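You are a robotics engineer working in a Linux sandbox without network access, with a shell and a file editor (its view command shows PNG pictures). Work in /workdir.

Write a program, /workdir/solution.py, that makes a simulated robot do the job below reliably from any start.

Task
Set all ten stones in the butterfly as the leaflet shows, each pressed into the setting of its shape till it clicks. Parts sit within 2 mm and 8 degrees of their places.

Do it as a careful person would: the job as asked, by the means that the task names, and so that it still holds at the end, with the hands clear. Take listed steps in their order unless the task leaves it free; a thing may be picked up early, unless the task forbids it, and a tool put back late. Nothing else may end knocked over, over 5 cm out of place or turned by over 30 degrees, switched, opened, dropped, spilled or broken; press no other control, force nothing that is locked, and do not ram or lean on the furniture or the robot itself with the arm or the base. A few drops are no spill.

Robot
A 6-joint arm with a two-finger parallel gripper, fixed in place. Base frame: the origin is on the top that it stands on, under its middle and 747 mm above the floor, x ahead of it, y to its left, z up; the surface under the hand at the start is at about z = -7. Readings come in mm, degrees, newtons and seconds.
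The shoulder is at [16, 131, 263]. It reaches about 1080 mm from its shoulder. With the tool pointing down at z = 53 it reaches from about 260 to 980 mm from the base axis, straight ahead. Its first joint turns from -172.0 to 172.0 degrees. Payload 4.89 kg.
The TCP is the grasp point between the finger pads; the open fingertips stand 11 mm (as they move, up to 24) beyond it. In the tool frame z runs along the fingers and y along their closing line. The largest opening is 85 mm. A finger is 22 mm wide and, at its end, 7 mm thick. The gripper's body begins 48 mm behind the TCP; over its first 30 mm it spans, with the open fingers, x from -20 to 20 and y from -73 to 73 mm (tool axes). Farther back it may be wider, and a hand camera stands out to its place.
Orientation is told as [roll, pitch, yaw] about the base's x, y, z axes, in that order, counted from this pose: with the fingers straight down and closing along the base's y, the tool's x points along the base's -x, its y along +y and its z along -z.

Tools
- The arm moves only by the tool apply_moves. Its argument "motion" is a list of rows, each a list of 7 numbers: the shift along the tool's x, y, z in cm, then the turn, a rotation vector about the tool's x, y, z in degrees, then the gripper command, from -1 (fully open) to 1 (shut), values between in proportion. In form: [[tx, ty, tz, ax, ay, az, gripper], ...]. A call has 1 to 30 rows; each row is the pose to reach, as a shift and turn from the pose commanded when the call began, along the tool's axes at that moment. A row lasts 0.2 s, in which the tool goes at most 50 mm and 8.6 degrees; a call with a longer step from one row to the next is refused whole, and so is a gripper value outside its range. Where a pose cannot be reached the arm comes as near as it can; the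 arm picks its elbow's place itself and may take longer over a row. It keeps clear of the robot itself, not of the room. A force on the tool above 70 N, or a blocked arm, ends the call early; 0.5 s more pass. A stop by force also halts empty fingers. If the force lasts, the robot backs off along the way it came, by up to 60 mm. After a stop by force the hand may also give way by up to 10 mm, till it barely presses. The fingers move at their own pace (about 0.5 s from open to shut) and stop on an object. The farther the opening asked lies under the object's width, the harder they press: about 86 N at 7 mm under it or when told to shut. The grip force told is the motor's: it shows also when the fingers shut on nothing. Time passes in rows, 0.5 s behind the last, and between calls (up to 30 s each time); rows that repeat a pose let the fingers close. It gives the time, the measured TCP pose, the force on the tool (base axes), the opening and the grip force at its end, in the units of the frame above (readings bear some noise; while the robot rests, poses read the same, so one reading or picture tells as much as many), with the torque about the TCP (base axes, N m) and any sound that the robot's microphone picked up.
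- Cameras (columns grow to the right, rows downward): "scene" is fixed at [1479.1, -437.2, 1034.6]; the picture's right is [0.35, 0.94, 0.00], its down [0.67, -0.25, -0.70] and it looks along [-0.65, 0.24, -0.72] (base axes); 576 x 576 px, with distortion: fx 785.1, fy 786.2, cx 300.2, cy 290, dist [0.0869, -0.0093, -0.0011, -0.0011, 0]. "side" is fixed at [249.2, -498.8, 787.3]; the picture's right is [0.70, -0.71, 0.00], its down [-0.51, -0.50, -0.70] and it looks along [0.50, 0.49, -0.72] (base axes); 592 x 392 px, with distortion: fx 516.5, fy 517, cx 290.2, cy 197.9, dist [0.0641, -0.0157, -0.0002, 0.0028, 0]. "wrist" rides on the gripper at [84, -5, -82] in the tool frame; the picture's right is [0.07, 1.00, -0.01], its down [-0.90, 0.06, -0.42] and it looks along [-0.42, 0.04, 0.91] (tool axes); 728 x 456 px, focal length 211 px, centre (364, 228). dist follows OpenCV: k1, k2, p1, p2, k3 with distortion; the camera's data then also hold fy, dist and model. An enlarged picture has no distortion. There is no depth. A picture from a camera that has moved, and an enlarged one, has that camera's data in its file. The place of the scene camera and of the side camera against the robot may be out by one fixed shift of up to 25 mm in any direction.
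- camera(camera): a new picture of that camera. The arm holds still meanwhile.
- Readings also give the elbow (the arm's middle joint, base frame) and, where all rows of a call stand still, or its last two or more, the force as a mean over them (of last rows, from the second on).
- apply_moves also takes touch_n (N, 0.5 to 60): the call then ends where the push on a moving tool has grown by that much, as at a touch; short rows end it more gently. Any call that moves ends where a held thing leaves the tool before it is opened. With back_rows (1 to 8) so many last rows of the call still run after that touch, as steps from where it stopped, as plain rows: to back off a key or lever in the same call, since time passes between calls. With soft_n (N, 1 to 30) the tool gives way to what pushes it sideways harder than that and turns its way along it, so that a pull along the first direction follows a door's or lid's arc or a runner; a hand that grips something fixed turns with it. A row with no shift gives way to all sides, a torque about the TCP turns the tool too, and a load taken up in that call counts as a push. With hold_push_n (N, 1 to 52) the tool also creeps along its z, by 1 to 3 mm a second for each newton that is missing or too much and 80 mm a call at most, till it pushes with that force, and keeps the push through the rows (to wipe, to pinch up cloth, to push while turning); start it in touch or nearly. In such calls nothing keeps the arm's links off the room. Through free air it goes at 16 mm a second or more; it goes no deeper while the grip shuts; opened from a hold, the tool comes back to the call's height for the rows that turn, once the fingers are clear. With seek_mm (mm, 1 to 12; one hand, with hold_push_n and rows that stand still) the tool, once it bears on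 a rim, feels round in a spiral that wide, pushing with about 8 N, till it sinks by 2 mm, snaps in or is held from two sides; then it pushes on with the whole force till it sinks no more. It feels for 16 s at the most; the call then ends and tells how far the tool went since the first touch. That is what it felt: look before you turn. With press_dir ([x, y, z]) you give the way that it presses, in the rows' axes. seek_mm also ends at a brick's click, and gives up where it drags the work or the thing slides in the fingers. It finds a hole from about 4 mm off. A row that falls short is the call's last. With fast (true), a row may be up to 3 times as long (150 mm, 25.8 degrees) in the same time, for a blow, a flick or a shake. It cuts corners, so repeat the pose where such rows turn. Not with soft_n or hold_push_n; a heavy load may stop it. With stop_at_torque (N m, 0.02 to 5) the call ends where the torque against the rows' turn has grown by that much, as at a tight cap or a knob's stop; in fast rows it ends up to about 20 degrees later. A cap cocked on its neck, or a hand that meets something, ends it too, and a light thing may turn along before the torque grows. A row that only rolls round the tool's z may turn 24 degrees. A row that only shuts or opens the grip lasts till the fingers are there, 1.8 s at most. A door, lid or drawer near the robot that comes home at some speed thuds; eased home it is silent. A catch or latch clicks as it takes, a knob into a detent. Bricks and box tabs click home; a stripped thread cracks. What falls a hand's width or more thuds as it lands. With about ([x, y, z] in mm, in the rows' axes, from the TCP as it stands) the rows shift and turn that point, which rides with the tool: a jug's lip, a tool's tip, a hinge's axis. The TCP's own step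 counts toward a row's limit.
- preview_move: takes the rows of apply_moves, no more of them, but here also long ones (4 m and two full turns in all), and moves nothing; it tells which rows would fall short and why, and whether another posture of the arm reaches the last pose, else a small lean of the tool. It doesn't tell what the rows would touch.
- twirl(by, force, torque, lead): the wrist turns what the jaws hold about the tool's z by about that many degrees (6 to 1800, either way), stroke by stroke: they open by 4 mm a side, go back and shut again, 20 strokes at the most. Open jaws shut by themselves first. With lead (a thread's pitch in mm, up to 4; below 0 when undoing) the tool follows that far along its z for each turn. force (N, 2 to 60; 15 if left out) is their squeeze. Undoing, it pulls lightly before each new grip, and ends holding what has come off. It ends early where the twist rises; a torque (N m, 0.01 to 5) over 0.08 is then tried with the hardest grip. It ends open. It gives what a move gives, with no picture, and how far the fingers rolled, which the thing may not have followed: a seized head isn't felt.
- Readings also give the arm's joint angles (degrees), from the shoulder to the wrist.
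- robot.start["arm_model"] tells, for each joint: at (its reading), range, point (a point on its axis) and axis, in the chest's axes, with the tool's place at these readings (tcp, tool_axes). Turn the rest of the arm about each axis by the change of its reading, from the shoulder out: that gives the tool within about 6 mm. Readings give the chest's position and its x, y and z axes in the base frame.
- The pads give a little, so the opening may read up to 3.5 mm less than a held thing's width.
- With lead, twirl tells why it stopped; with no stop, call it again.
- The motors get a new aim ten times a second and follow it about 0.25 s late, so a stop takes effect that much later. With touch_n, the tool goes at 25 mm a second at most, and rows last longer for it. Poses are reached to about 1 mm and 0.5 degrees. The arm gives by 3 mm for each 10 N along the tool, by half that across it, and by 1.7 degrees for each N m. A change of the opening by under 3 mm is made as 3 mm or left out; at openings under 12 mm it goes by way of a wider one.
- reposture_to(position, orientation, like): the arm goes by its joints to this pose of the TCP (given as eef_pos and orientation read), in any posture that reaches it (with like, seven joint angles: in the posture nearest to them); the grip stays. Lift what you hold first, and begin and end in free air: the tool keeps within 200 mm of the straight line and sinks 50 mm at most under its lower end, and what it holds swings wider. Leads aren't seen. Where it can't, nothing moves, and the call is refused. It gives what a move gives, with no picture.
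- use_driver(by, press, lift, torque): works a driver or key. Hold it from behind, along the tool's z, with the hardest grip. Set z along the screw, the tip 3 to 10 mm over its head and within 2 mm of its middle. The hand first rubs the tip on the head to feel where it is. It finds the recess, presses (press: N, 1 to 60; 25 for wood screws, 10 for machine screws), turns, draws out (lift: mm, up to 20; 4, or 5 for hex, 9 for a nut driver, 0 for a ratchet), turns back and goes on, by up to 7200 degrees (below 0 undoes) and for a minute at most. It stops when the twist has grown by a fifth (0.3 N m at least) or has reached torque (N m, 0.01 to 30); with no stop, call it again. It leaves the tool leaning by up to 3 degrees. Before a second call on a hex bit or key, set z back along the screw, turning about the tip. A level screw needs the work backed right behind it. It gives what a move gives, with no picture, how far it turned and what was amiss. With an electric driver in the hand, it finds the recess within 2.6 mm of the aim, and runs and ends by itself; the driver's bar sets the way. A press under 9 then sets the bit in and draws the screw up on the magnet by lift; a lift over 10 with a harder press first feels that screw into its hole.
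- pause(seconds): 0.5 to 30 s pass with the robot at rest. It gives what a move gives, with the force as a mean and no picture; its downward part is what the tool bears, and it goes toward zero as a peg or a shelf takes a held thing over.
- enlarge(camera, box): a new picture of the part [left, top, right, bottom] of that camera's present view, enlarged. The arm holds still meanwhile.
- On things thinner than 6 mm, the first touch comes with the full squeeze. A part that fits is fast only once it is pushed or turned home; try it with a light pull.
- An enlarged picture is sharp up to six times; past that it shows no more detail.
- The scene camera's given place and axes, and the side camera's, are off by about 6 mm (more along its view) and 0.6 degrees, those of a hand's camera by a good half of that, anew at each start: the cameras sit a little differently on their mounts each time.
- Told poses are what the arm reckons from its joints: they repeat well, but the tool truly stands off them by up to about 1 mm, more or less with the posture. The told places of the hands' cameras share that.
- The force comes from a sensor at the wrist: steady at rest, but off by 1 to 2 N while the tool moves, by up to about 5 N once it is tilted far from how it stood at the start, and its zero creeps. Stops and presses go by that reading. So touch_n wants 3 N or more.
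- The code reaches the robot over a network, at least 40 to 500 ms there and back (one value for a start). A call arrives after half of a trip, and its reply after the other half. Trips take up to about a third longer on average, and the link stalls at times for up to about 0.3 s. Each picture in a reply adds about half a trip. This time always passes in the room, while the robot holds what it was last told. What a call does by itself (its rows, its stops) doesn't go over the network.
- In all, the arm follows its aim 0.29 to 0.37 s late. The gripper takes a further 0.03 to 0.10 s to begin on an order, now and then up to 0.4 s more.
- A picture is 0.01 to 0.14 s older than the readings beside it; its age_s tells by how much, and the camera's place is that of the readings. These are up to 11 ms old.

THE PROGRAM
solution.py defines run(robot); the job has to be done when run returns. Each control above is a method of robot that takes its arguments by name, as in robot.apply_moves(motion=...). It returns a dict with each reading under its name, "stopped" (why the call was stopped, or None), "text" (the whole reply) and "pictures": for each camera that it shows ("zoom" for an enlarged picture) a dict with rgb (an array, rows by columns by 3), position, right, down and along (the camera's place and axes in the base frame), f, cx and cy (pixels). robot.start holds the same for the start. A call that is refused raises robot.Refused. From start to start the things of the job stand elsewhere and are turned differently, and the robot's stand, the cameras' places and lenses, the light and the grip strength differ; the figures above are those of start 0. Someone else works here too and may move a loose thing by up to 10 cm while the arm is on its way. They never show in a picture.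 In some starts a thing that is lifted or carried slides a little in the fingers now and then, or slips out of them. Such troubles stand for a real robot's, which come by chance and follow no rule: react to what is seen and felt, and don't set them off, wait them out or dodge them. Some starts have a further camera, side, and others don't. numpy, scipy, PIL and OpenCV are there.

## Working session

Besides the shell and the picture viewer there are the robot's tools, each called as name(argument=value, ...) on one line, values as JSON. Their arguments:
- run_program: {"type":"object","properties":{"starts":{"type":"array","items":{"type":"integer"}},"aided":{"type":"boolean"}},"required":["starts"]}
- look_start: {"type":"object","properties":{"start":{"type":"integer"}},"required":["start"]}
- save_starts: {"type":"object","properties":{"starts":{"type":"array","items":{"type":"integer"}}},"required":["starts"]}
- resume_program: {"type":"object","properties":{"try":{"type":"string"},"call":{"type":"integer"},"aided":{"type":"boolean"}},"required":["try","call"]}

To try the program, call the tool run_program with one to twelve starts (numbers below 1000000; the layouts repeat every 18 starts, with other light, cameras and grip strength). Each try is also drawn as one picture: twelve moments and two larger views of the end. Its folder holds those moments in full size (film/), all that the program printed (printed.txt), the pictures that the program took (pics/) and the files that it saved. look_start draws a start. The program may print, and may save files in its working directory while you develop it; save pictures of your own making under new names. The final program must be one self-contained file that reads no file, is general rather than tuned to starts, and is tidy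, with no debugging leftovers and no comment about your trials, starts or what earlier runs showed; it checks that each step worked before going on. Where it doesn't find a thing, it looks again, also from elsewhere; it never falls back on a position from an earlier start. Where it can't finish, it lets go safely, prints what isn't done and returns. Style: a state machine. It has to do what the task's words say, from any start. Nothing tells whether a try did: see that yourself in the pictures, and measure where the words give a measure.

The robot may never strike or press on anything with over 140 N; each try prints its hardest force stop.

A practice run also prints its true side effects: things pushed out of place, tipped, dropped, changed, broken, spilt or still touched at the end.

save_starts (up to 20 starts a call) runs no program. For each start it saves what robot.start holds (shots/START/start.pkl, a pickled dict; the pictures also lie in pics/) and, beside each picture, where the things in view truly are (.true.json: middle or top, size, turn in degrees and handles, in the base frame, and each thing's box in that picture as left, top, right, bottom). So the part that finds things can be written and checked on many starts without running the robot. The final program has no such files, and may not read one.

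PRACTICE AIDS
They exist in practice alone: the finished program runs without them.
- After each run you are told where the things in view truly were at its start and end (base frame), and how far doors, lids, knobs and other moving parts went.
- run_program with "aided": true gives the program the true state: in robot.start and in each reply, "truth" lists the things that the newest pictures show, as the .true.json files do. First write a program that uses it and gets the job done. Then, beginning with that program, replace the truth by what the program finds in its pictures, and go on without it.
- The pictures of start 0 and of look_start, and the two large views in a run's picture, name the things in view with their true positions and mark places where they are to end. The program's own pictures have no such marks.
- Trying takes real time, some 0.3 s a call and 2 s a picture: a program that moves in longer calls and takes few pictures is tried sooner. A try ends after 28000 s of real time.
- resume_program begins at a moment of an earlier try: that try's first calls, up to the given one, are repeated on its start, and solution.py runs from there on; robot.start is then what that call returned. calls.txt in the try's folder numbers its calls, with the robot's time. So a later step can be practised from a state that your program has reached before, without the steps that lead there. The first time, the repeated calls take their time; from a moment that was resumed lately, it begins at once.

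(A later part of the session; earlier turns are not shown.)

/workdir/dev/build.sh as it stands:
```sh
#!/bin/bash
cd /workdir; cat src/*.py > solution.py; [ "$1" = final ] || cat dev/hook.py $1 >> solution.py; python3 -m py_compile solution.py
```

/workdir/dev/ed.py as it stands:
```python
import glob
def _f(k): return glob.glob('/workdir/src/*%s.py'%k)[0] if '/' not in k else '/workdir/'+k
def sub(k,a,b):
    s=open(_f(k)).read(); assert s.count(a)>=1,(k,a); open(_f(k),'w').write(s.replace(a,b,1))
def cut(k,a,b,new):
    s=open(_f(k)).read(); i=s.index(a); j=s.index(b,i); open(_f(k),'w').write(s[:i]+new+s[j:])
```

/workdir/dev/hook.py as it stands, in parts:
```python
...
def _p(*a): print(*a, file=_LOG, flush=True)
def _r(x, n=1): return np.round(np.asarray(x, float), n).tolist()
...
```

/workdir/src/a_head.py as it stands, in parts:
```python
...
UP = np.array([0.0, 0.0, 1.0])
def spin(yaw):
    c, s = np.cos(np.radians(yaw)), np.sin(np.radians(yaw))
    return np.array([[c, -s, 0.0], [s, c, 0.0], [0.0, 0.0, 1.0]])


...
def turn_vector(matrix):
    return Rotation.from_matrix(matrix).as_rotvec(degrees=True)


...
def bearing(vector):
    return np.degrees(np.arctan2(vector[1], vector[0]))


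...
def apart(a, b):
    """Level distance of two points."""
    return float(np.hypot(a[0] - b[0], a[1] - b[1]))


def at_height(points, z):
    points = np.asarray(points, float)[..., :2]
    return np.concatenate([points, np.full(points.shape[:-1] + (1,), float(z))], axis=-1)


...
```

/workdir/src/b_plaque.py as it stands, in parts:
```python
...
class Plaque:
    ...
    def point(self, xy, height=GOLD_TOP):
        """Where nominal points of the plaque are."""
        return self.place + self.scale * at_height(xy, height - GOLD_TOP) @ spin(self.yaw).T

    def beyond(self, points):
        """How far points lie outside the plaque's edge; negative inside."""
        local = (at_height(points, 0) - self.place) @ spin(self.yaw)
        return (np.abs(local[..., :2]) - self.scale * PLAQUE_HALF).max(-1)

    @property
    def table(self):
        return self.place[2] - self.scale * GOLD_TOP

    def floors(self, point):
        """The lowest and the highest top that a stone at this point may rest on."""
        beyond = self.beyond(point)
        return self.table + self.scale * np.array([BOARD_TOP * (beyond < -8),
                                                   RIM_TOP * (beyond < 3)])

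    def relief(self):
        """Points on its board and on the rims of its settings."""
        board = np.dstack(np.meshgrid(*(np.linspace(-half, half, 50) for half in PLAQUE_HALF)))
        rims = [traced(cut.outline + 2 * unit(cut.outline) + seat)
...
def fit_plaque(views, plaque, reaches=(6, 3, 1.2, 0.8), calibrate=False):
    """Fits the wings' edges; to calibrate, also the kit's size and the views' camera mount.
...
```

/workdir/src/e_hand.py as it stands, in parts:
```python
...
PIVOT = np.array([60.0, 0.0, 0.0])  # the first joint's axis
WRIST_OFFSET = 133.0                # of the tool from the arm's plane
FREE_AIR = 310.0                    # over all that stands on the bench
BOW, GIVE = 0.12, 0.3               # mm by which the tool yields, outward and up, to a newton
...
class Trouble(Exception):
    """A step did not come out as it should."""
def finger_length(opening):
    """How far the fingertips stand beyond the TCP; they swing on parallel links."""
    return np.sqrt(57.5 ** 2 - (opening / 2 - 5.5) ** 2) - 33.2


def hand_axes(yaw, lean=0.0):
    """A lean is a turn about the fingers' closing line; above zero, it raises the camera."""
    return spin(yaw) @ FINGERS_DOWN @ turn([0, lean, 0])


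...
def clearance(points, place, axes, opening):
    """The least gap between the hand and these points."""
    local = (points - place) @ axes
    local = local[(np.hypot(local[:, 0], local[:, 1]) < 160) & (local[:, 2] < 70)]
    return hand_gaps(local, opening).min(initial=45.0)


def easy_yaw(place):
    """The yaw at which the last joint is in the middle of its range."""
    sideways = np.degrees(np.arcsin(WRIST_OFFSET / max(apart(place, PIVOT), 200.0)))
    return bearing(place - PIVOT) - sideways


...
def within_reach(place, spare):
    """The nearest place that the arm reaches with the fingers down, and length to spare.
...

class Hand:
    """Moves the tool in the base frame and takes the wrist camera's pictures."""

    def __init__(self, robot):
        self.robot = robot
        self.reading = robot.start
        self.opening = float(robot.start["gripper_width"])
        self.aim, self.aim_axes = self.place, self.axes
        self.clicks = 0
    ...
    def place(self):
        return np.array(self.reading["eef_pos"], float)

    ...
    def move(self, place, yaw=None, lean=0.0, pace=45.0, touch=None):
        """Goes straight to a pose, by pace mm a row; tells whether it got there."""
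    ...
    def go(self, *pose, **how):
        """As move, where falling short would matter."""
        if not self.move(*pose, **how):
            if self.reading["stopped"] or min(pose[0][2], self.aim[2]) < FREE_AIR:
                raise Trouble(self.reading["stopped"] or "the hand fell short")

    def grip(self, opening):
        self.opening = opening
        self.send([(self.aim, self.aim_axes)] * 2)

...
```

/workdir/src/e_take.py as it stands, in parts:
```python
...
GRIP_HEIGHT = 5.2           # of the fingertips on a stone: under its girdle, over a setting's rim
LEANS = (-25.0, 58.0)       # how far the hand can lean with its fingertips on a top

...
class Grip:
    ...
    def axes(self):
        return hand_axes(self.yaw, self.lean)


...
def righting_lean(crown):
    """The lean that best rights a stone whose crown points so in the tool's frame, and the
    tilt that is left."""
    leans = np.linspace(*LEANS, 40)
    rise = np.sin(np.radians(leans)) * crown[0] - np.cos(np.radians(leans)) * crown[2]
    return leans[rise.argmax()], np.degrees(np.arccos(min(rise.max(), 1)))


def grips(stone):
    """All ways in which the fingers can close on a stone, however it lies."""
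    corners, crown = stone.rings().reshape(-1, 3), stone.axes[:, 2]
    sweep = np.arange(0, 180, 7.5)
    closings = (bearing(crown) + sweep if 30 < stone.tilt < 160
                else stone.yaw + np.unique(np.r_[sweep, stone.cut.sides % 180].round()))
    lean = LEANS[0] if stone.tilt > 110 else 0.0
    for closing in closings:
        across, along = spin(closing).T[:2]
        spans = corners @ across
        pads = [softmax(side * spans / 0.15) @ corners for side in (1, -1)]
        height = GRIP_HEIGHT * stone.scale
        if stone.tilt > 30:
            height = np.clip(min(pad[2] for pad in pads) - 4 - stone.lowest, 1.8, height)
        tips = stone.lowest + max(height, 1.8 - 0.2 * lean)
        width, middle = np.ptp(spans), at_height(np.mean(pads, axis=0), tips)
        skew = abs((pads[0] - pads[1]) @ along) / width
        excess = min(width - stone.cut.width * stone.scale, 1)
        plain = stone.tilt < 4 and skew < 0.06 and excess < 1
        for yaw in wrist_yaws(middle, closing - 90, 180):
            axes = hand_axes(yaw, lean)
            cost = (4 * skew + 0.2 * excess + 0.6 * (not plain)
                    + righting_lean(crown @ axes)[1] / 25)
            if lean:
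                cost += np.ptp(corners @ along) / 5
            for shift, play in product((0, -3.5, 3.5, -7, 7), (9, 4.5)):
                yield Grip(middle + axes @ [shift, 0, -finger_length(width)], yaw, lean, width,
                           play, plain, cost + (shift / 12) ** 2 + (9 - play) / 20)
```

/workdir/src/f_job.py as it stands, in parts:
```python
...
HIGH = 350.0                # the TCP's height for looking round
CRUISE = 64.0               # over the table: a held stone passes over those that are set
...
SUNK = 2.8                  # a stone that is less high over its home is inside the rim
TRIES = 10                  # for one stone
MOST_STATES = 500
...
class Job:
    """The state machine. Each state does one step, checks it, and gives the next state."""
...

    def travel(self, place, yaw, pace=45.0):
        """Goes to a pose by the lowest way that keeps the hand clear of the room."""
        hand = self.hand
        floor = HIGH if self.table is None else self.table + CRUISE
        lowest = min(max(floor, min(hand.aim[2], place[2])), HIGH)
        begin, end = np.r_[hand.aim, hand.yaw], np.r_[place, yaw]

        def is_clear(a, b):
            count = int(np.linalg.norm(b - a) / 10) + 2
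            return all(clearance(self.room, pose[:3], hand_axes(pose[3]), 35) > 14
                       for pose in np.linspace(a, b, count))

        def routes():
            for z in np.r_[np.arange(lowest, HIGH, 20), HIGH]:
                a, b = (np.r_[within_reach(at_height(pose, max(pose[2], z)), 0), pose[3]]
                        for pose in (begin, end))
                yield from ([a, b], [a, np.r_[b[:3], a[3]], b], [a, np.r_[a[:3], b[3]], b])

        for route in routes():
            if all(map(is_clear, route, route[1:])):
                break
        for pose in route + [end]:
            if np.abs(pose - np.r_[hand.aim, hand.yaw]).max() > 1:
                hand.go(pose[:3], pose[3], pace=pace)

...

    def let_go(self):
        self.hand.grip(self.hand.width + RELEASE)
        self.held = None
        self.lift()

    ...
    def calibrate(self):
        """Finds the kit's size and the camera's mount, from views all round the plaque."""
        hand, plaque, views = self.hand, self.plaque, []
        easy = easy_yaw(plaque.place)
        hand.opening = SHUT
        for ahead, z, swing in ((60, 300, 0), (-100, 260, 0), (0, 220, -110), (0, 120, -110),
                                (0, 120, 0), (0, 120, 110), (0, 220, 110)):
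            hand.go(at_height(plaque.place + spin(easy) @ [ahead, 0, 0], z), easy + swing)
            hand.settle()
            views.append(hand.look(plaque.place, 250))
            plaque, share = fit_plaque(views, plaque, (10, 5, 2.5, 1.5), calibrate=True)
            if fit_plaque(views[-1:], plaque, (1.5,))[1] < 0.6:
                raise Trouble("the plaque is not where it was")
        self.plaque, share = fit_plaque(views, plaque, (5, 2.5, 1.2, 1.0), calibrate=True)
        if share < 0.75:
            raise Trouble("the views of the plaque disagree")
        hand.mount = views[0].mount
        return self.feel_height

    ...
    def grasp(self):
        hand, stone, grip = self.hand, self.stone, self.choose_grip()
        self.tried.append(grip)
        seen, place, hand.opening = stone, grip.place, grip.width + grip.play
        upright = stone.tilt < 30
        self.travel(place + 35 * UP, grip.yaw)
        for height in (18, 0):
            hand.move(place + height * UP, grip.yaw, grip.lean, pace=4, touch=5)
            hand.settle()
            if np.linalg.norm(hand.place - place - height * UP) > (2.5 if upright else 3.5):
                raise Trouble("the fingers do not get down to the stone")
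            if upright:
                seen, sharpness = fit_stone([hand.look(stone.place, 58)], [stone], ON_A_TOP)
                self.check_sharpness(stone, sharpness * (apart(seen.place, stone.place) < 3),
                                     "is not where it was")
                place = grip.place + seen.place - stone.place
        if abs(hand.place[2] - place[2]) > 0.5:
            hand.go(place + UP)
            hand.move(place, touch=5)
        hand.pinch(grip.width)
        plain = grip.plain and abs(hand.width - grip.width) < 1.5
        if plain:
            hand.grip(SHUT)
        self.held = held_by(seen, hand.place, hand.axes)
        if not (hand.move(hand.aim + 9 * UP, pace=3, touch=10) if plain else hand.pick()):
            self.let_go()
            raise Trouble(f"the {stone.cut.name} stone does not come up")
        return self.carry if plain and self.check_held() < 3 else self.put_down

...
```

View /tmp/m.png

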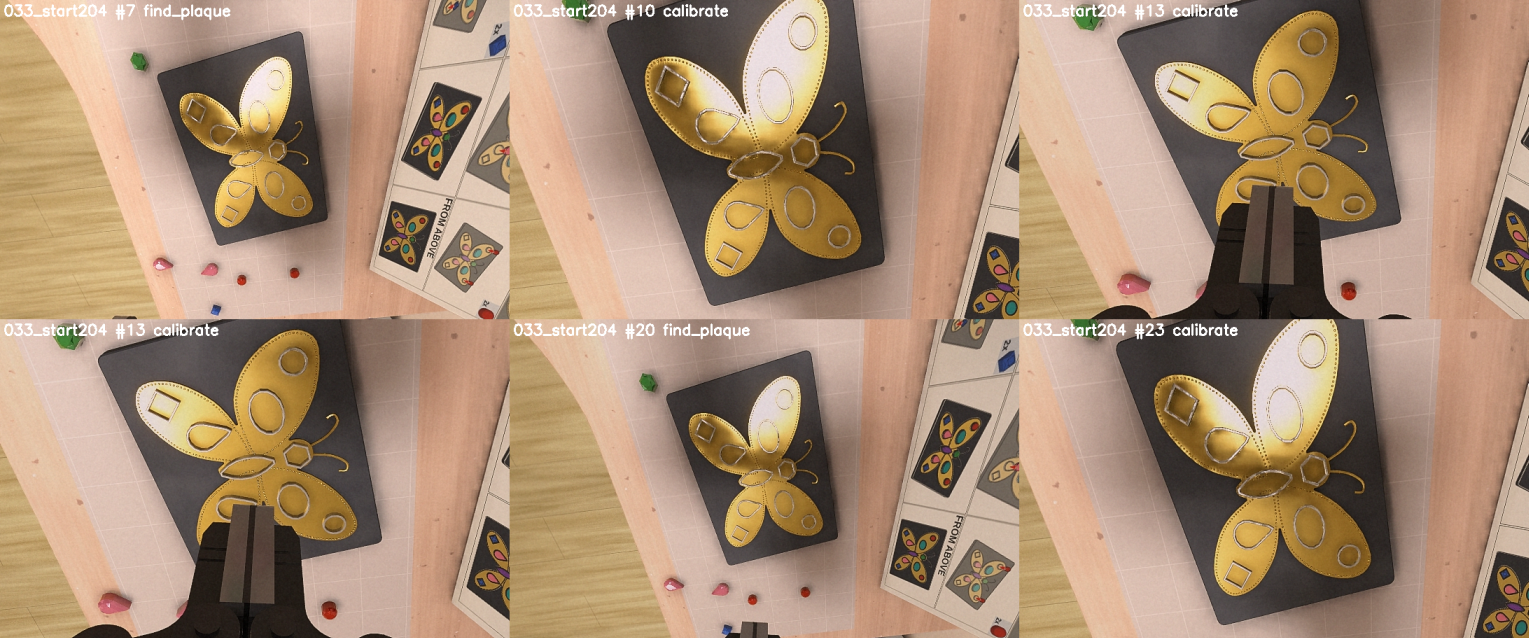

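```bash
cd /workdir && grep -n "!!" runs/033_start200/dev.txt | head -3 | cut -c1-100; n=$(grep -n "!!" runs/033_start200/dev.txt | head -1 | cut -d: -f1); sed -n "$((n-9)),$((n+18))p" runs/033_start200/dev.txt | cut -c1-260; echo; n=$(grep -n "!!" runs/033_start207/dev.txt | head -1 | cut -d: -f1); sed -n "$((n-6)),\$p" runs/033_start207/dev.txt | grep -v "plaque\|SURVEY\|RECOVER\|grip 0\|ALIGN\|PRESS\|hold_push" | head -48 | cut -c1-150
```

```text
214:  !! carry Trouble('stopped in row 8: the held thing left the tool; the commanded pose is now th
256:  !! grasp Trouble('the hand fell short')
271:  !! grasp Trouble('the hand fell short')
GRASP #368 t=490 real=465 round [573.1, -24.2, 107.3] -49.3 0.0
  choose [545.4, 16.1, 27.1] yaw 141 lean 0 width 15.2 play 9.0 plain 1 cost 0.04
  fit #372 [545.1, 16.1, 6.9] yaw 19.7 tilt 0.0 sharp 0.64 d [-0.3, 0.2, 0.0] 2.6 
  fit #375 [544.8, 15.9, 6.9] yaw 21.9 tilt 0.0 sharp 0.72 d [-0.3, 0.6, 0.0] 4.7 
  grip 13.7 15.1 F 17.9 [0.6, 0.1, 0.6] clear 45 swing -155
  grip 0.0 15.1 F 18.2 [0.5, -0.2, 0.6] clear 45 swing -155
  fit #379 [545.0, 16.3, 15.9] yaw 22.9 tilt 0.0 sharp 0.65 d [-0.1, -0.6, -0.1] 1.1 
CARRY #379 t=510 real=482 round [545.2, 16.1, 36.0] 141.3 15.1
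    #381 {} [569.7, 158.9, 61.5] [0.2, -0.2, -0.3] 0.0 stopped in row 8: the held thing left the tool; the commanded pose is now the measured one
  !! carry Trouble('stopped in row 8: the held thing left the tool; the commanded pose is now the measured one')
RECOVER #381 t=514 real=485 round [569.7, 158.9, 61.5] 162.2 0.0
  grip 0.0 0.0 F 22.0 [0.0, -0.5, -0.1] clear 45 swing -159
  plaque #385 [659.1, 191.3, 13.4] yaw 27.6 S 0.968 share 1.00 
SURVEY #385 t=517 real=488 round [569.8, 158.9, 61.6] 162.2 0.0
  blobs [('square', [695.0, 32.0], 13.0), ('round', [620.0, -14.0], 11.9), ('square', [810.0, -8.0], 9.9), ('round', [297.0, -8.0], 6.4)] 4610
LOCATE #445 t=578 real=543 round [796.3, 127.6, 349.6] -80.9 0.0
  fit #448 [620.1, -15.5, 6.9] yaw 8.7 tilt 0.0 sharp 0.72 d [-0.1, -0.0, 0.0] 0.7 
GRASP #448 t=584 real=547 round [621.1, -62.9, 107.6] -80.9 0.0
  choose [620.1, -15.5, 27.1] yaw 133 lean 0 width 15.2 play 9.0 plain 1 cost 0.04
  fit #453 [620.0, -15.4, 6.9] yaw 6.6 tilt 0.0 sharp 0.57 d [-0.2, 0.0, -0.0] -2.1 
  fit #456 [619.7, -15.8, 6.9] yaw 12.8 tilt 0.0 sharp 0.73 d [-0.0, 0.5, 0.0] 4.1 
  grip 13.7 15.1 F 16.9 [0.3, 0.0, 0.5] clear 45 swing -148
  grip 0.0 15.1 F 27.8 [0.2, 0.3, 0.3] clear 45 swing -148
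  fit #460 [620.1, -15.2, 15.6] yaw 12.6 tilt 0.1 sharp 0.64 d [-0.2, -0.7, -0.2] -0.2 
CARRY #460 t=606 real=565 round [620.0, -15.3, 35.5] 132.6 15.1
  plaque #464 [659.0, 191.7, 12.9] yaw 27.6 S 0.968 share 1.00 
ALIGN #464 t=612 real=570 round [574.5, 198.5, 62.4] 170.1 15.1
  fit #465 [574.7, 199.0, 42.4] yaw 49.4 tilt 0.3 sharp 0.63 d [0.1, -0.2, 0.1] -0.8 

  grip 21.6 21.3 F 0.0 [-0.8, -0.2, 0.3] clear 45 swing -152
LOCATE #400 t=667 real=590 square [569.8, 72.3, 63.8] 144.5 21.3
  fit #403 [380.4, 56.1, 10.1] yaw 60.5 tilt 0.0 sharp 0.46 d [-0.0, -0.0, 0.0] 0.5 
GRASP #403 t=671 real=593 square [348.8, 83.2, 109.3] 144.5 0.0
  choose [380.4, 56.1, 29.9] yaw 16 lean 0 width 15.6 play 9.0 plain 1 cost 0.02
  fit #407 [380.5, 58.4, 10.1] yaw 59.9 tilt 0.0 sharp 0.08 d [-0.8, 2.1, -0.0] -0.6 
  !! grasp Trouble('the square stone is not where it was')
  blobs [('square', [331.0, 40.0], 9.0)] 4264
LOCATE #474 t=778 real=676 square [765.7, 69.7, 350.2] -85.6 0.0
  fit #477 [331.5, 38.5, 10.1] yaw 63.0 tilt 0.0 sharp 0.56 d [-0.1, 0.0, 0.0] 1.0 
GRASP #477 t=786 real=681 square [353.3, -3.9, 111.1] -85.6 0.0
  choose [332.6, 35.2, 29.9] yaw -72 lean 0 width 15.6 play 9.0 plain 1 cost 0.11
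    #480 {'touch_n': 5} [332.2, 35.2, 63.1] [-0.7, -0.3, 0.1] 24.7 out of reach, approached as far as the arm can: row 2 (row 2: the arm would meet th
  !! grasp Trouble('the fingers do not get down to the stone')
  blobs [('square', [330.0, 39.0], 9.1)] 4305
LOCATE #549 t=891 real=761 square [765.9, 69.8, 350.2] -85.6 0.0
  fit #552 [331.6, 38.6, 10.1] yaw 62.5 tilt 0.0 sharp 0.56 d [-0.1, 0.0, -0.0] -1.5 
GRASP #552 t=899 real=767 square [354.2, -5.1, 110.7] -85.6 0.0
  choose [334.7, 37.0, 29.7] yaw -27 lean 0 width 22.1 play 9.0 plain 0 cost 0.91
    #555 {'touch_n': 5} [334.2, 37.0, 56.3] [-1.2, -0.3, 0.5] 30.8 out of reach, approached as far as the arm can: row 4 (row 4: the arm would meet th
  !! grasp Trouble('the fingers do not get down to the stone')
  blobs [('square', [330.0, 40.0], 9.1)] 4269
LOCATE #624 t=1008 real=849 square [766.5, 69.5, 349.8] -85.6 0.0
  fit #627 [331.6, 38.5, 10.1] yaw 62.6 tilt 0.0 sharp 0.55 d [-0.1, 0.0, 0.0] -1.4 
GRASP #627 t=1018 real=855 square [355.4, -5.4, 109.9] -85.5 0.0
  choose [330.5, 41.9, 29.9] yaw 108 lean 0 width 15.6 play 4.5 plain 1 cost 0.33
    #630 {'touch_n': 5} [332.4, 41.8, 60.7] [-0.5, -0.1, 0.8] 20.1 out of reach, approached as far as the arm can: row 3 (row 3: the arm would meet th
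  !! grasp Trouble('the fingers do not get down to the stone')
  blobs [('square', [331.0, 40.0], 9.1)] 4414
LOCATE #699 t=1128 real=935 square [765.8, 69.7, 350.1] -85.6 0.0
  fit #702 [331.6, 38.6, 10.1] yaw 62.8 tilt 0.0 sharp 0.54 d [-0.1, 0.0, 0.0] 0.8 
GRASP #702 t=1136 real=940 square [354.6, -4.6, 110.5] -85.6 0.0
  choose [331.6, 38.6, 29.9] yaw -72 lean 0 width 15.6 play 9.0 plain 1 cost 0.02
    #705 {'touch_n': 5} [332.5, 38.7, 62.4] [-1.6, -0.3, 0.5] 24.7 out of reach, approached as far as the arm can: row 2 (row 2: the arm would meet th
  !! grasp Trouble('the fingers do not get down to the stone')
  blobs [('square', [331.0, 40.0], 9.1)] 4323
LOCATE #774 t=1244 real=1018 square [766.0, 69.7, 349.6] -85.5 0.0
  fit #777 [331.4, 38.7, 10.1] yaw 62.9 tilt 0.0 sharp 0.56 d [-0.1, 0.1, 0.0] 0.9 
GRASP #777 t=1252 real=1023 square [353.7, -3.4, 110.4] -85.6 0.0
  choose [333.5, 32.0, 29.9] yaw 108 lean 0 width 15.6 play 9.0 plain 1 cost 0.36
    #780 {'touch_n': 5} [334.0, 32.1, 61.4] [-1.0, 0.1, 0.5] 24.7 out of reach, approached as far as the arm can: row 2 (row 2: the arm would meet the
  !! grasp Trouble('the fingers do not get down to the stone')
  blobs [('square', [331.0, 39.0], 9.0)] 4260
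LOCATE #849 t=1362 real=1106 square [765.7, 69.0, 350.5] -85.6 0.0
  fit #852 [331.6, 38.5, 10.1] yaw 62.7 tilt 0.0 sharp 0.54 d [-0.1, 0.0, 0.0] 0.7 
GRASP #852 t=1370 real=1111 square [354.0, -4.7, 109.6] -85.7 0.0
  choose [333.7, 31.8, 29.9] yaw 108 lean 0 width 15.6 play 9.0 plain 1 cost 0.36
    #855 {'touch_n': 5} [334.3, 31.7, 60.6] [-1.4, 0.2, 0.9] 24.7 out of reach, approached as far as the arm can: row 3 (row 3: the arm would meet the
```

View /workdir/runs/033_start207/film.png

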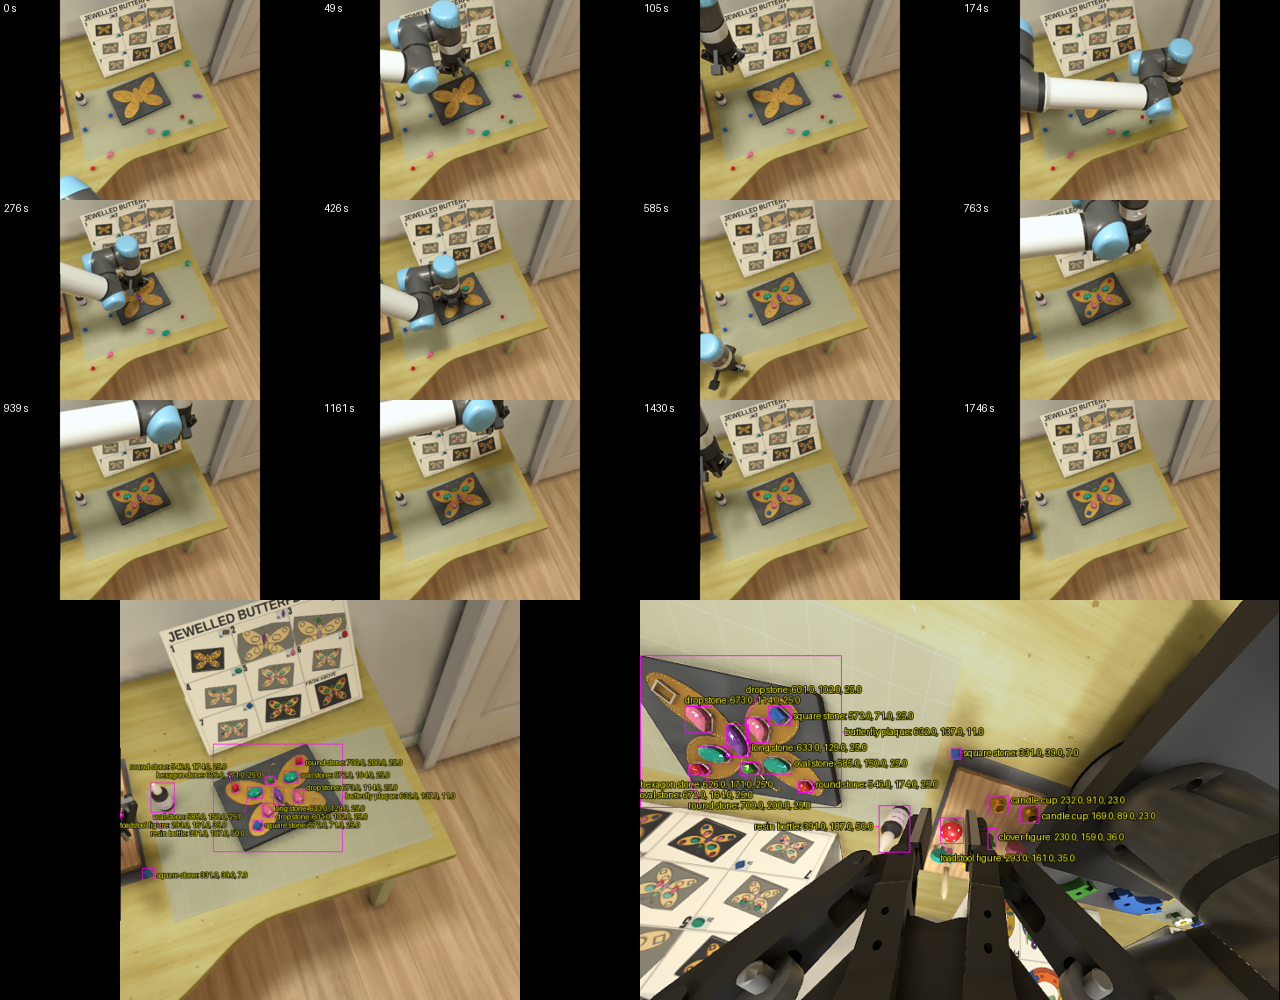

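```bash
cd /workdir && grep -h "out of reach" runs/033_start20[07]/dev.txt | cut -c1-260 | sed -n '1p;12p'; sed -n 246,256p runs/033_start200/dev.txt | cut -c1-140; cat > /tmp/e5.py <<'EOF'
exec(open('/workdir/dev/ed.py').read())
sub('plaque',"    def floors(self, point):",'''    def resized(self, factor, eye):
        """The plaque, this much larger, that looks the same from a point."""
        return Plaque(eye + factor * (self.place - eye), self.yaw, factor * self.scale)

    def floors(self, point):''')
sub('job',"""            plaque, share = fit_plaque(views, plaque, (10, 5, 2.5, 1.5), calibrate=True)
""","""            fit = partial(fit_plaque, views, reaches=(10, 5, 2.5, 1.5), calibrate=True)
            if len(views) == 2:
                plaque = max((plaque.resized(size, views[0].place) for size in KIT_SIZES),
                             key=lambda guess: fit(guess)[1])
            plaque, _ = fit(plaque)
""")
sub('job',"TRIES = 10 ","KIT_SIZES = np.linspace(0.88, 1.12, 7)\nTRIES = 10 ")
sub('hand',"FREE_AIR = ","WRIST_LENGTH = 242.0                # from the last joint but one to the TCP\nFREE_AIR = ")
sub('hand',"class Hand:",'''def overreach(place, axes):
    """How far a pose is beyond the arm's reach; a lean moves the wrist in or out."""
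    upright = place - WRIST_LENGTH * (axes[:, 2] + UP)
    return apart(within_reach(upright, 0), upright)


class Hand:''')
sub('hand',"""    @property
    def width(self):""","""    @property
    def lean(self):
        return np.degrees(np.arcsin(self.aim_axes[2, 0]))

    @property
    def width(self):""")
cut('job',"    def travel(self","    def let_go",'''    def travel(self, place, yaw, lean=0.0, pace=45.0):
        """Goes to a pose by the lowest way that keeps the hand clear of the room."""
        hand = self.hand
        floor = HIGH if self.table is None else self.table + CRUISE
        lowest = min(max(floor, min(hand.aim[2], place[2])), HIGH)
        begin, end = np.r_[hand.aim, hand.yaw, hand.lean], np.r_[place, yaw, lean]

        def is_clear(a, b):
            count = int(np.linalg.norm(b - a) / 10) + 2
            return all(clearance(self.room, pose[:3], hand_axes(*pose[3:]), 35) > 14
                       for pose in np.linspace(a, b, count))

        def way_up(pose, z):
            """To this height, and from a lean to where the fingers can point straight down."""
            above = at_height(pose, max(pose[2], z))
            if abs(pose[4]) < 5:
                return [np.r_[within_reach(above, 0), pose[3], 0]]
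            return [np.r_[above, pose[3:]], np.r_[within_reach(above, 20), pose[3], 0]]

        def routes():
            for z in np.r_[np.arange(lowest, HIGH, 20), HIGH]:
                up, down = way_up(begin, z), way_up(end, z)[::-1]
                a, b = up[-1], down[0]
                for between in ([], [np.r_[b[:3], a[3:]]], [np.r_[a[:3], b[3:]]]):
                    yield up + between + down

        for route in routes():
            if all(map(is_clear, route, route[1:])):
                break
        for pose in route + [end]:
            if np.abs(pose - np.r_[hand.aim, hand.yaw, hand.lean]).max() > 1:
                hand.go(pose[:3], *pose[3:], pace=pace)

    def lift(self):
        """Goes straight up, clear of the plaque."""
        hand = self.hand
        hand.move(at_height(hand.aim, max(hand.aim[2], self.table + CRUISE)), pace=15)

''')
sub('job',"self.travel(place + 35 * UP, grip.yaw)","self.travel(place + 35 * UP, grip.yaw, grip.lean)")
cut('take',"    lean = LEANS[0] if stone.tilt > 110 else 0.0","        across, along =","""    leans = (-SLANT,) if stone.tilt > 110 else (0.0, -SLANT, SLANT)
    for closing, lean in product(closings, leans):
""")
sub('take',"1.8 - 0.2 * lean)","1.8 + 0.2 * abs(lean))")
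sub('take',"and excess < 1\n","and excess < 1 and not lean\n")
cut('take',"            cost = (4 * skew","\n\n\n","""            tcp = middle - finger_length(width) * axes[:, 2]
            cost = (4 * skew + 0.2 * excess + 0.6 * (not plain) + overreach(tcp, axes)
                    + righting_lean(crown @ axes)[1] / 25)
            if lean:
                cost += np.ptp(corners @ along) / 5 if stone.tilt > 110 else 1.2
            for shift, play in product((0, -3.5, 3.5, -7, 7), (9, 4.5)):
                yield Grip(tcp - spin(yaw) @ [shift, 0, 0], yaw, lean, width, play, plain,
                           cost + ((shift - lean / 5) / 12) ** 2 + (9 - play) / 20)""")
sub('take',"LEANS = (-25.0, 58.0)       # how far the hand can lean with its fingertips on a top","SLANT = 25.0                # the lean for a stone that lies upside down or is hard to reach\nLEANS = (-SLANT, 58.0)      # how far the hand can lean with its fingertips on a top")
EOF
python3 /tmp/e5.py; dev/build.sh; sed -n 92,109p src/a_head.py; sed -n 1,21p src/b_plaque.py; cat src/d_room.py
```

```text
    #499 {} [336.3, -10.3, 62.0] [0.2, -0.5, 0.1] 24.0 out of reach, approached as far as the arm can: row 1 (row 1: the arm would meet the robot's body; short by 17.0 mm and 0.0 degrees)
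    #555 {'touch_n': 5} [334.2, 37.0, 56.3] [-1.2, -0.3, 0.5] 30.8 out of reach, approached as far as the arm can: row 4 (row 4: the arm would meet the robot's body; short by 5.0 mm and 0.0 degrees)
    #482 {'hold_push_n': 32} [575.1, 198.9, 51.3] [-1.4, -1.2, 31.7] 0.0 
    #483 {'hold_push_n': 42} [574.7, 198.7, 50.3] [-1.3, -2.0, 41.3] 0.0 heard: snap
    #484 {'hold_push_n': 1} [575.0, 198.7, 50.8] [0.3, -0.1, 0.4] 0.0 
LOCATE #485 t=641 real=601 round [574.8, 198.8, 61.0] 171.2 0.0
  fit #488 [296.2, -9.2, 6.9] yaw 10.7 tilt 0.0 sharp 0.10 d [-0.2, -0.2, -0.0] -1.3 
STUDY #488 t=645 real=604 round [350.4, 46.6, 107.1] 81.1 0.0
  fit #497 [297.3, -11.9, 4.6] yaw 37.9 tilt 92.6 sharp 0.44 d [0.3, 0.0, 0.4] 1.9 
GRASP #497 t=653 real=619 round [353.4, 16.1, 107.8] 81.0 0.0
  choose [294.9, -8.6, 24.8] yaw 126 lean 0 width 15.3 play 9.0 plain 0 cost 2.01
    #499 {} [336.3, -10.3, 62.0] [0.2, -0.5, 0.1] 24.0 out of reach, approached as far as the arm can: row 1 (row 1: the arm would meet the 
  !! grasp Trouble('the hand fell short')
    return best.x, -best.fun


# ---------------------------------------------------------------- the kit, at its nominal size

PLAQUE_HALF = np.array([110.0, 85.0])
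BOARD_TOP, GOLD_TOP, RIM_TOP = 14.0, 16.0, 20.5       # over the table
FOOT, GIRDLE, STONE_TOP = 1.0, 9.4, 14.0              # over a stone's underside
WINGS = (
    [(15.6, 30.5), (18.3, 34.2), (25.4, 41.6), (34.1, 49.0), (42.5, 54.7), (54.3, 60.6),
     (66.2, 64.4), (76.4, 66.0), (84.1, 64.9), (89.1, 61.2), (92.2, 55.8), (93.7, 48.6),
     (92.3, 39.8), (88.5, 29.5), (82.6, 19.2), (74.3, 9.9), (64.5, 2.3), (52.6, -2.7),
     (40.0, -4.5)],
    [(39.9, -7.7), (48.1, -10.8), (59.6, -17.3), (68.1, -24.9), (75.6, -33.5), (81.3, -43.5),
     (83.5, -53.8), (83.0, -61.0), (79.1, -66.9), (71.9, -70.7), (63.0, -72.0), (52.7, -69.8),
     (41.4, -64.6), (31.2, -58.3), (21.9, -49.7), (14.5, -38.7), (9.2, -27.7)],
)

# ---------------------------------------------------------------- seeing the plaque

@dataclass(frozen=True, eq=False)
class Plaque:
    place: np.ndarray       # its middle, level with the gold
    yaw: float
    scale: float = 1.0

    def point(self, xy, height=GOLD_TOP):
        """Where nominal points of the plaque are."""
        return self.place + self.scale * at_height(xy, height - GOLD_TOP) @ spin(self.yaw).T

    def beyond(self, points):
        """How far points lie outside the plaque's edge; negative inside."""
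        local = (at_height(points, 0) - self.place) @ spin(self.yaw)
        return (np.abs(local[..., :2]) - self.scale * PLAQUE_HALF).max(-1)

    @property
    def table(self):
        return self.place[2] - self.scale * GOLD_TOP

# ---------------------------------------------------------------- seeing what stands in the way

def texture(view):
    """The picture's fine pattern, whatever its exposure."""
    light = np.log(view.rgb + 25)
    return blur(light, 0.9) - blur(light, 3.0)


def level_map(view, z):
    """The homography from a level plane to the picture."""
    lens = np.array([[view.focal[0], 0, view.middle[0]], [0, view.focal[1], view.middle[1]],
                     [0, 0, 1]])
    return lens @ view.axes.T @ np.column_stack([[1, 0, 0], [0, 1, 0], z * UP - view.place])


def raised_points(views, table):
    """Points that stand over the table, by stereo between the first view and the others."""
    first, size = views[0], tuple(views[0].size.tolist())
    patterns = [texture(view) for view in views]
    nearness, drop = np.arange(0.01, 3.2, 0.03), first.place[2] - table
    costs = []
    for z in first.place[2] - drop / nearness:
        to_plane = np.linalg.inv(level_map(first, z))
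        misfit = sum(cv2.absdiff(patterns[0], cv2.warpPerspective(
            pattern, level_map(view, z) @ to_plane, size,
            flags=cv2.INTER_LINEAR | cv2.WARP_INVERSE_MAP))
            for view, pattern in zip(views[1:], patterns[1:]))
        costs.append(cv2.blur(misfit, (9, 9))[1::3, 1::3].sum(-1) / (len(views) - 1))
    costs = np.array(costs)
    best, least = costs[1:-1].argmin(0) + 1, costs[1:-1].min(0)
    rival = np.where(np.abs(np.arange(len(costs))[:, None, None] - best) > 3, costs, np.inf).min(0)
    rows, columns = np.nonzero((least < 0.75 * rival) & (rival - least > 0.015))
    best = best[rows, columns]
    before, at, after = (costs[best + k, rows, columns] for k in (-1, 0, 1))
    between = np.clip((before - after) / (2 * (np.maximum(before, after) - at) + 1e-9), -1, 1)
    rays = np.column_stack([(np.column_stack([columns, rows]) * 3 + 1 - first.middle) / first.focal,
                            np.ones(len(rows))]) @ first.axes.T
    points = first.place - rays * (drop / (nearness[best] + 0.03 * between) / rays[:, 2])[:, None]
    points = points[points[:, 2] > table + 10]
    return points[KDTree(points).query_ball_point(points, 12.0, return_length=True) >= 8]


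def thinned(points, cell=5.0):
    """The highest point in each cell of a level grid."""
    points = points[np.argsort(-points[:, 2])]
    return points[np.unique(np.round(points[:, :2] / cell), axis=0, return_index=True)[1]]
```

```bash
cd /workdir && sed -i 's/if stone.tilt > 110 else 1.2/if stone.tilt > 110 else 1.8/' src/e_take.py && cat > dev/x_reach.py <<'EOF'

def run(robot):
    hand = Hand(robot); hand.go(within_reach(at_height(hand.aim, 350), 10)); rng = np.random.default_rng(1); rows_out = []
    hand.go(np.array([480., -60, 350]), easy_yaw(np.array([480., -60, 0])))
    for k in range(260):
        far = k % 4 == 0
        r, b = (rng.uniform(890, 1040) if far else rng.uniform(170, 300)), rng.uniform(-50, 110)
        p = PIVOT + spin(b) @ [r, 0, 25]; lean = rng.choice([0, 25, -25, 25, -25]); sw = rng.uniform(-170, 170); yaw = easy_yaw(p) + sw
        A = hand_axes(yaw, lean); o = overreach(p, A)
        if o > 25: continue
        mid = within_reach(at_height(p, 100), 20); rows = []
        way = [(PIVOT + spin(b * t) @ [450, 0, 300], hand_axes(hand.yaw + (yaw - hand.yaw) * t)) for t in (1/3, 2/3, 1)] + [(mid, hand_axes(yaw)), (at_height(p, 70), A), (p, A)]
        for q, B in way: rows.append([*((q - hand.aim) @ hand.aim_axes / 10).tolist(), *turn_vector(hand.aim_axes.T @ B).tolist(), 0])
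        try: t = robot.preview_move(motion=rows)['text']
        except robot.Refused as e: t = 'REF ' + str(e)
        rows_out.append('r %.0f b %.0f lean %d swing %.0f over %.1f | %s' % (r, b, lean, sw, o, t.replace('\n', ' ')[:170]))
    open('reach.txt', 'w').write('\n'.join(rows_out))
EOF
dev/build.sh dev/x_reach.py
```

```text
(no output)
```

run_program(starts=[9], aided=true)

```text
start 9: the program ran to its end; ended at 21 s after 111 calls; force stops 0; side effects: none; picture: runs/034_start9/film.png
truly, at the start (base frame, mm): butterfly plaque middle [632.0, 137.0, 11.0], turned 10.0 degrees; long stone middle [887.0, 69.0, 7.0], turned 65.0 degrees; hexagon stone middle [816.0, -39.0, 7.0], turned -81.0 degrees; oval stone middle [699.0, -57.0, 7.0], turned -172.0 degrees; oval stone middle [905.0, 251.0, 7.0], turned -125.0 degrees; drop stone middle [456.0, -80.0, 7.0], turned 127.0 degrees; drop stone middle [637.0, -27.0, 7.0], turned 40.0 degrees; round stone middle [383.0, -112.0, 7.0], turned 157.0 degrees; round stone middle [789.0, -7.0, 7.0], turned -99.0 degrees; square stone middle [494.0, 89.0, 7.0], turned 18.0 degrees; square stone middle [380.0, 56.0, 7.0], turned 61.0 degrees; resin bottle middle [391.0, 187.0, 50.0], turned -16.0 degrees; leaflet middle [693.0, 404.0, 127.0], turned 8.0 degrees; candle middle [261.0, 290.0, 47.0], turned 2.0 degrees; fish figure middle [290.0, 228.0, 32.0], turned 2.0 degrees; toadstool figure middle [293.0, 161.0, 35.0], turned 2.0 degrees
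truly, at the end (base frame, mm): butterfly plaque middle [632.0, 137.0, 11.0], turned 10.0 degrees; long stone middle [887.0, 69.0, 7.0], turned 65.0 degrees; hexagon stone middle [816.0, -39.0, 7.0], turned -81.0 degrees; oval stone middle [699.0, -57.0, 7.0], turned -172.0 degrees; oval stone middle [905.0, 251.0, 7.0], turned -125.0 degrees; drop stone middle [456.0, -80.0, 7.0], turned 127.0 degrees; drop stone middle [637.0, -27.0, 7.0], turned 40.0 degrees; round stone middle [383.0, -112.0, 7.0], turned 157.0 degrees; round stone middle [789.0, -7.0, 7.0], turned -99.0 degrees; square stone middle [494.0, 89.0, 7.0], turned 18.0 degrees; square stone middle [380.0, 56.0, 7.0], turned 61.0 degrees; resin bottle middle [391.0, 187.0, 50.0], turned -16.0 degrees; toadstool figure middle [293.0, 161.0, 35.0], turned 2.0 degrees; candle cup middle [232.0, 91.0, 23.0], turned 2.0 degrees
```

```bash
cd /workdir && f=runs/034_start9/reach.txt; wc -l $f; cut -d'|' -f2 $f | cut -c1-40 | sort | uniq -c | sort -rn | head -5; grep "over 0.0" $f | grep -i "short by\|REF" | cut -c1-190 | head -20; echo; grep -c "over 0.0" $f; grep -v "over 0.0" $f | grep -vic "short by"
```

```text
108 runs/034_start9/reach.txt
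     76  every row is in reach
     12  would fall short: row 3, 4, 5, 6 (row 3
      8  would fall short: row 6 (row 6: the arm
      7  would fall short: row 5, 6 (row 5: join
      5  would fall short: row 5, 6 (row 5: the 
r 1018 b 88 lean -25 swing -10 over 0.0 | would fall short: row 5, 6 (row 5: joint 3 at its end (1 is at the shoulder); short by 7.0 mm and 1.0 degrees; no clear posture reaches the last pos
r 214 b 37 lean -25 swing 169 over 0.0 | would fall short: row 3, 4, 5, 6 (row 3: joint 6 at its end (1 is at the shoulder); short by 13.0 mm and 35.0 degrees; another posture of the arm rea
r 270 b 34 lean -25 swing 158 over 0.0 | would fall short: row 3, 4, 5, 6 (row 3: joint 6 at its end (1 is at the shoulder); short by 12.0 mm and 37.0 degrees; another posture of the arm rea
r 901 b 104 lean 25 swing 93 over 0.0 | would fall short: row 3, 4, 5, 6 (row 3: joint 6 at its end (1 is at the shoulder); short by 69.0 mm and 73.0 degrees; another posture of the arm reac
r 1011 b 24 lean 25 swing 158 over 0.0 | would fall short: row 3, 4, 5, 6 (row 3: joint 6 at its end (1 is at the shoulder); short by 4.0 mm and 16.0 degrees; no clear posture reaches the la
r 297 b 81 lean 0 swing 111 over 0.0 | would fall short: row 3, 4, 5, 6 (row 3: joint 6 at its end (1 is at the shoulder); short by 54.0 mm and 76.0 degrees; another posture of the arm reach
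r 291 b 104 lean 25 swing 86 over 0.0 | would fall short: row 3, 4, 5, 6 (row 3: joint 6 at its end (1 is at the shoulder); short by 87.0 mm and 96.0 degrees; another posture of the arm reac
r 238 b 98 lean 25 swing 96 over 0.0 | would fall short: row 3, 4, 5, 6 (row 3: joint 6 at its end (1 is at the shoulder); short by 81.0 mm and 94.0 degrees; another posture of the arm reach

74
10
```

```bash
cd /workdir && cat > dev/x_near.py <<'EOF'

# ---- practice: leave stones where the upright hand cannot reach
_carry = Job.carry; _dropped = set([3, 5, 7, 9])
def _dropping(self):
    hand = self.hand; k = len(self.done); rng = np.random.default_rng(int(abs(hand.place[0]) * 10))
    if k in _dropped: return _carry(self)
    _dropped.add(k)
    for _ in range(3000):
        p = PIVOT + spin(bearing(self.plaque.place - PIVOT) + rng.uniform(-35, 5)) @ [rng.uniform(205, 280), 0, self.table + 38]
        lean = rng.choice([-28, 28]); yaw = easy_yaw(p) + rng.uniform(-150, 150)
        if overreach(p, hand_axes(yaw, lean)) < .1 and clearance(self.room, p, hand_axes(yaw, lean), 35) > 20: break
    else: return _carry(self)
    self.travel(p + 20 * UP, yaw, lean, pace=20); hand.move(p, pace=3, touch=4)
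    hand.grip(hand.width + 8); _p('  LEFT AT', _r(p))
    raise Trouble('DROPPED')
Job.carry = _dropping
EOF
dev/build.sh dev/x_near.py
```

```text
(no output)
```

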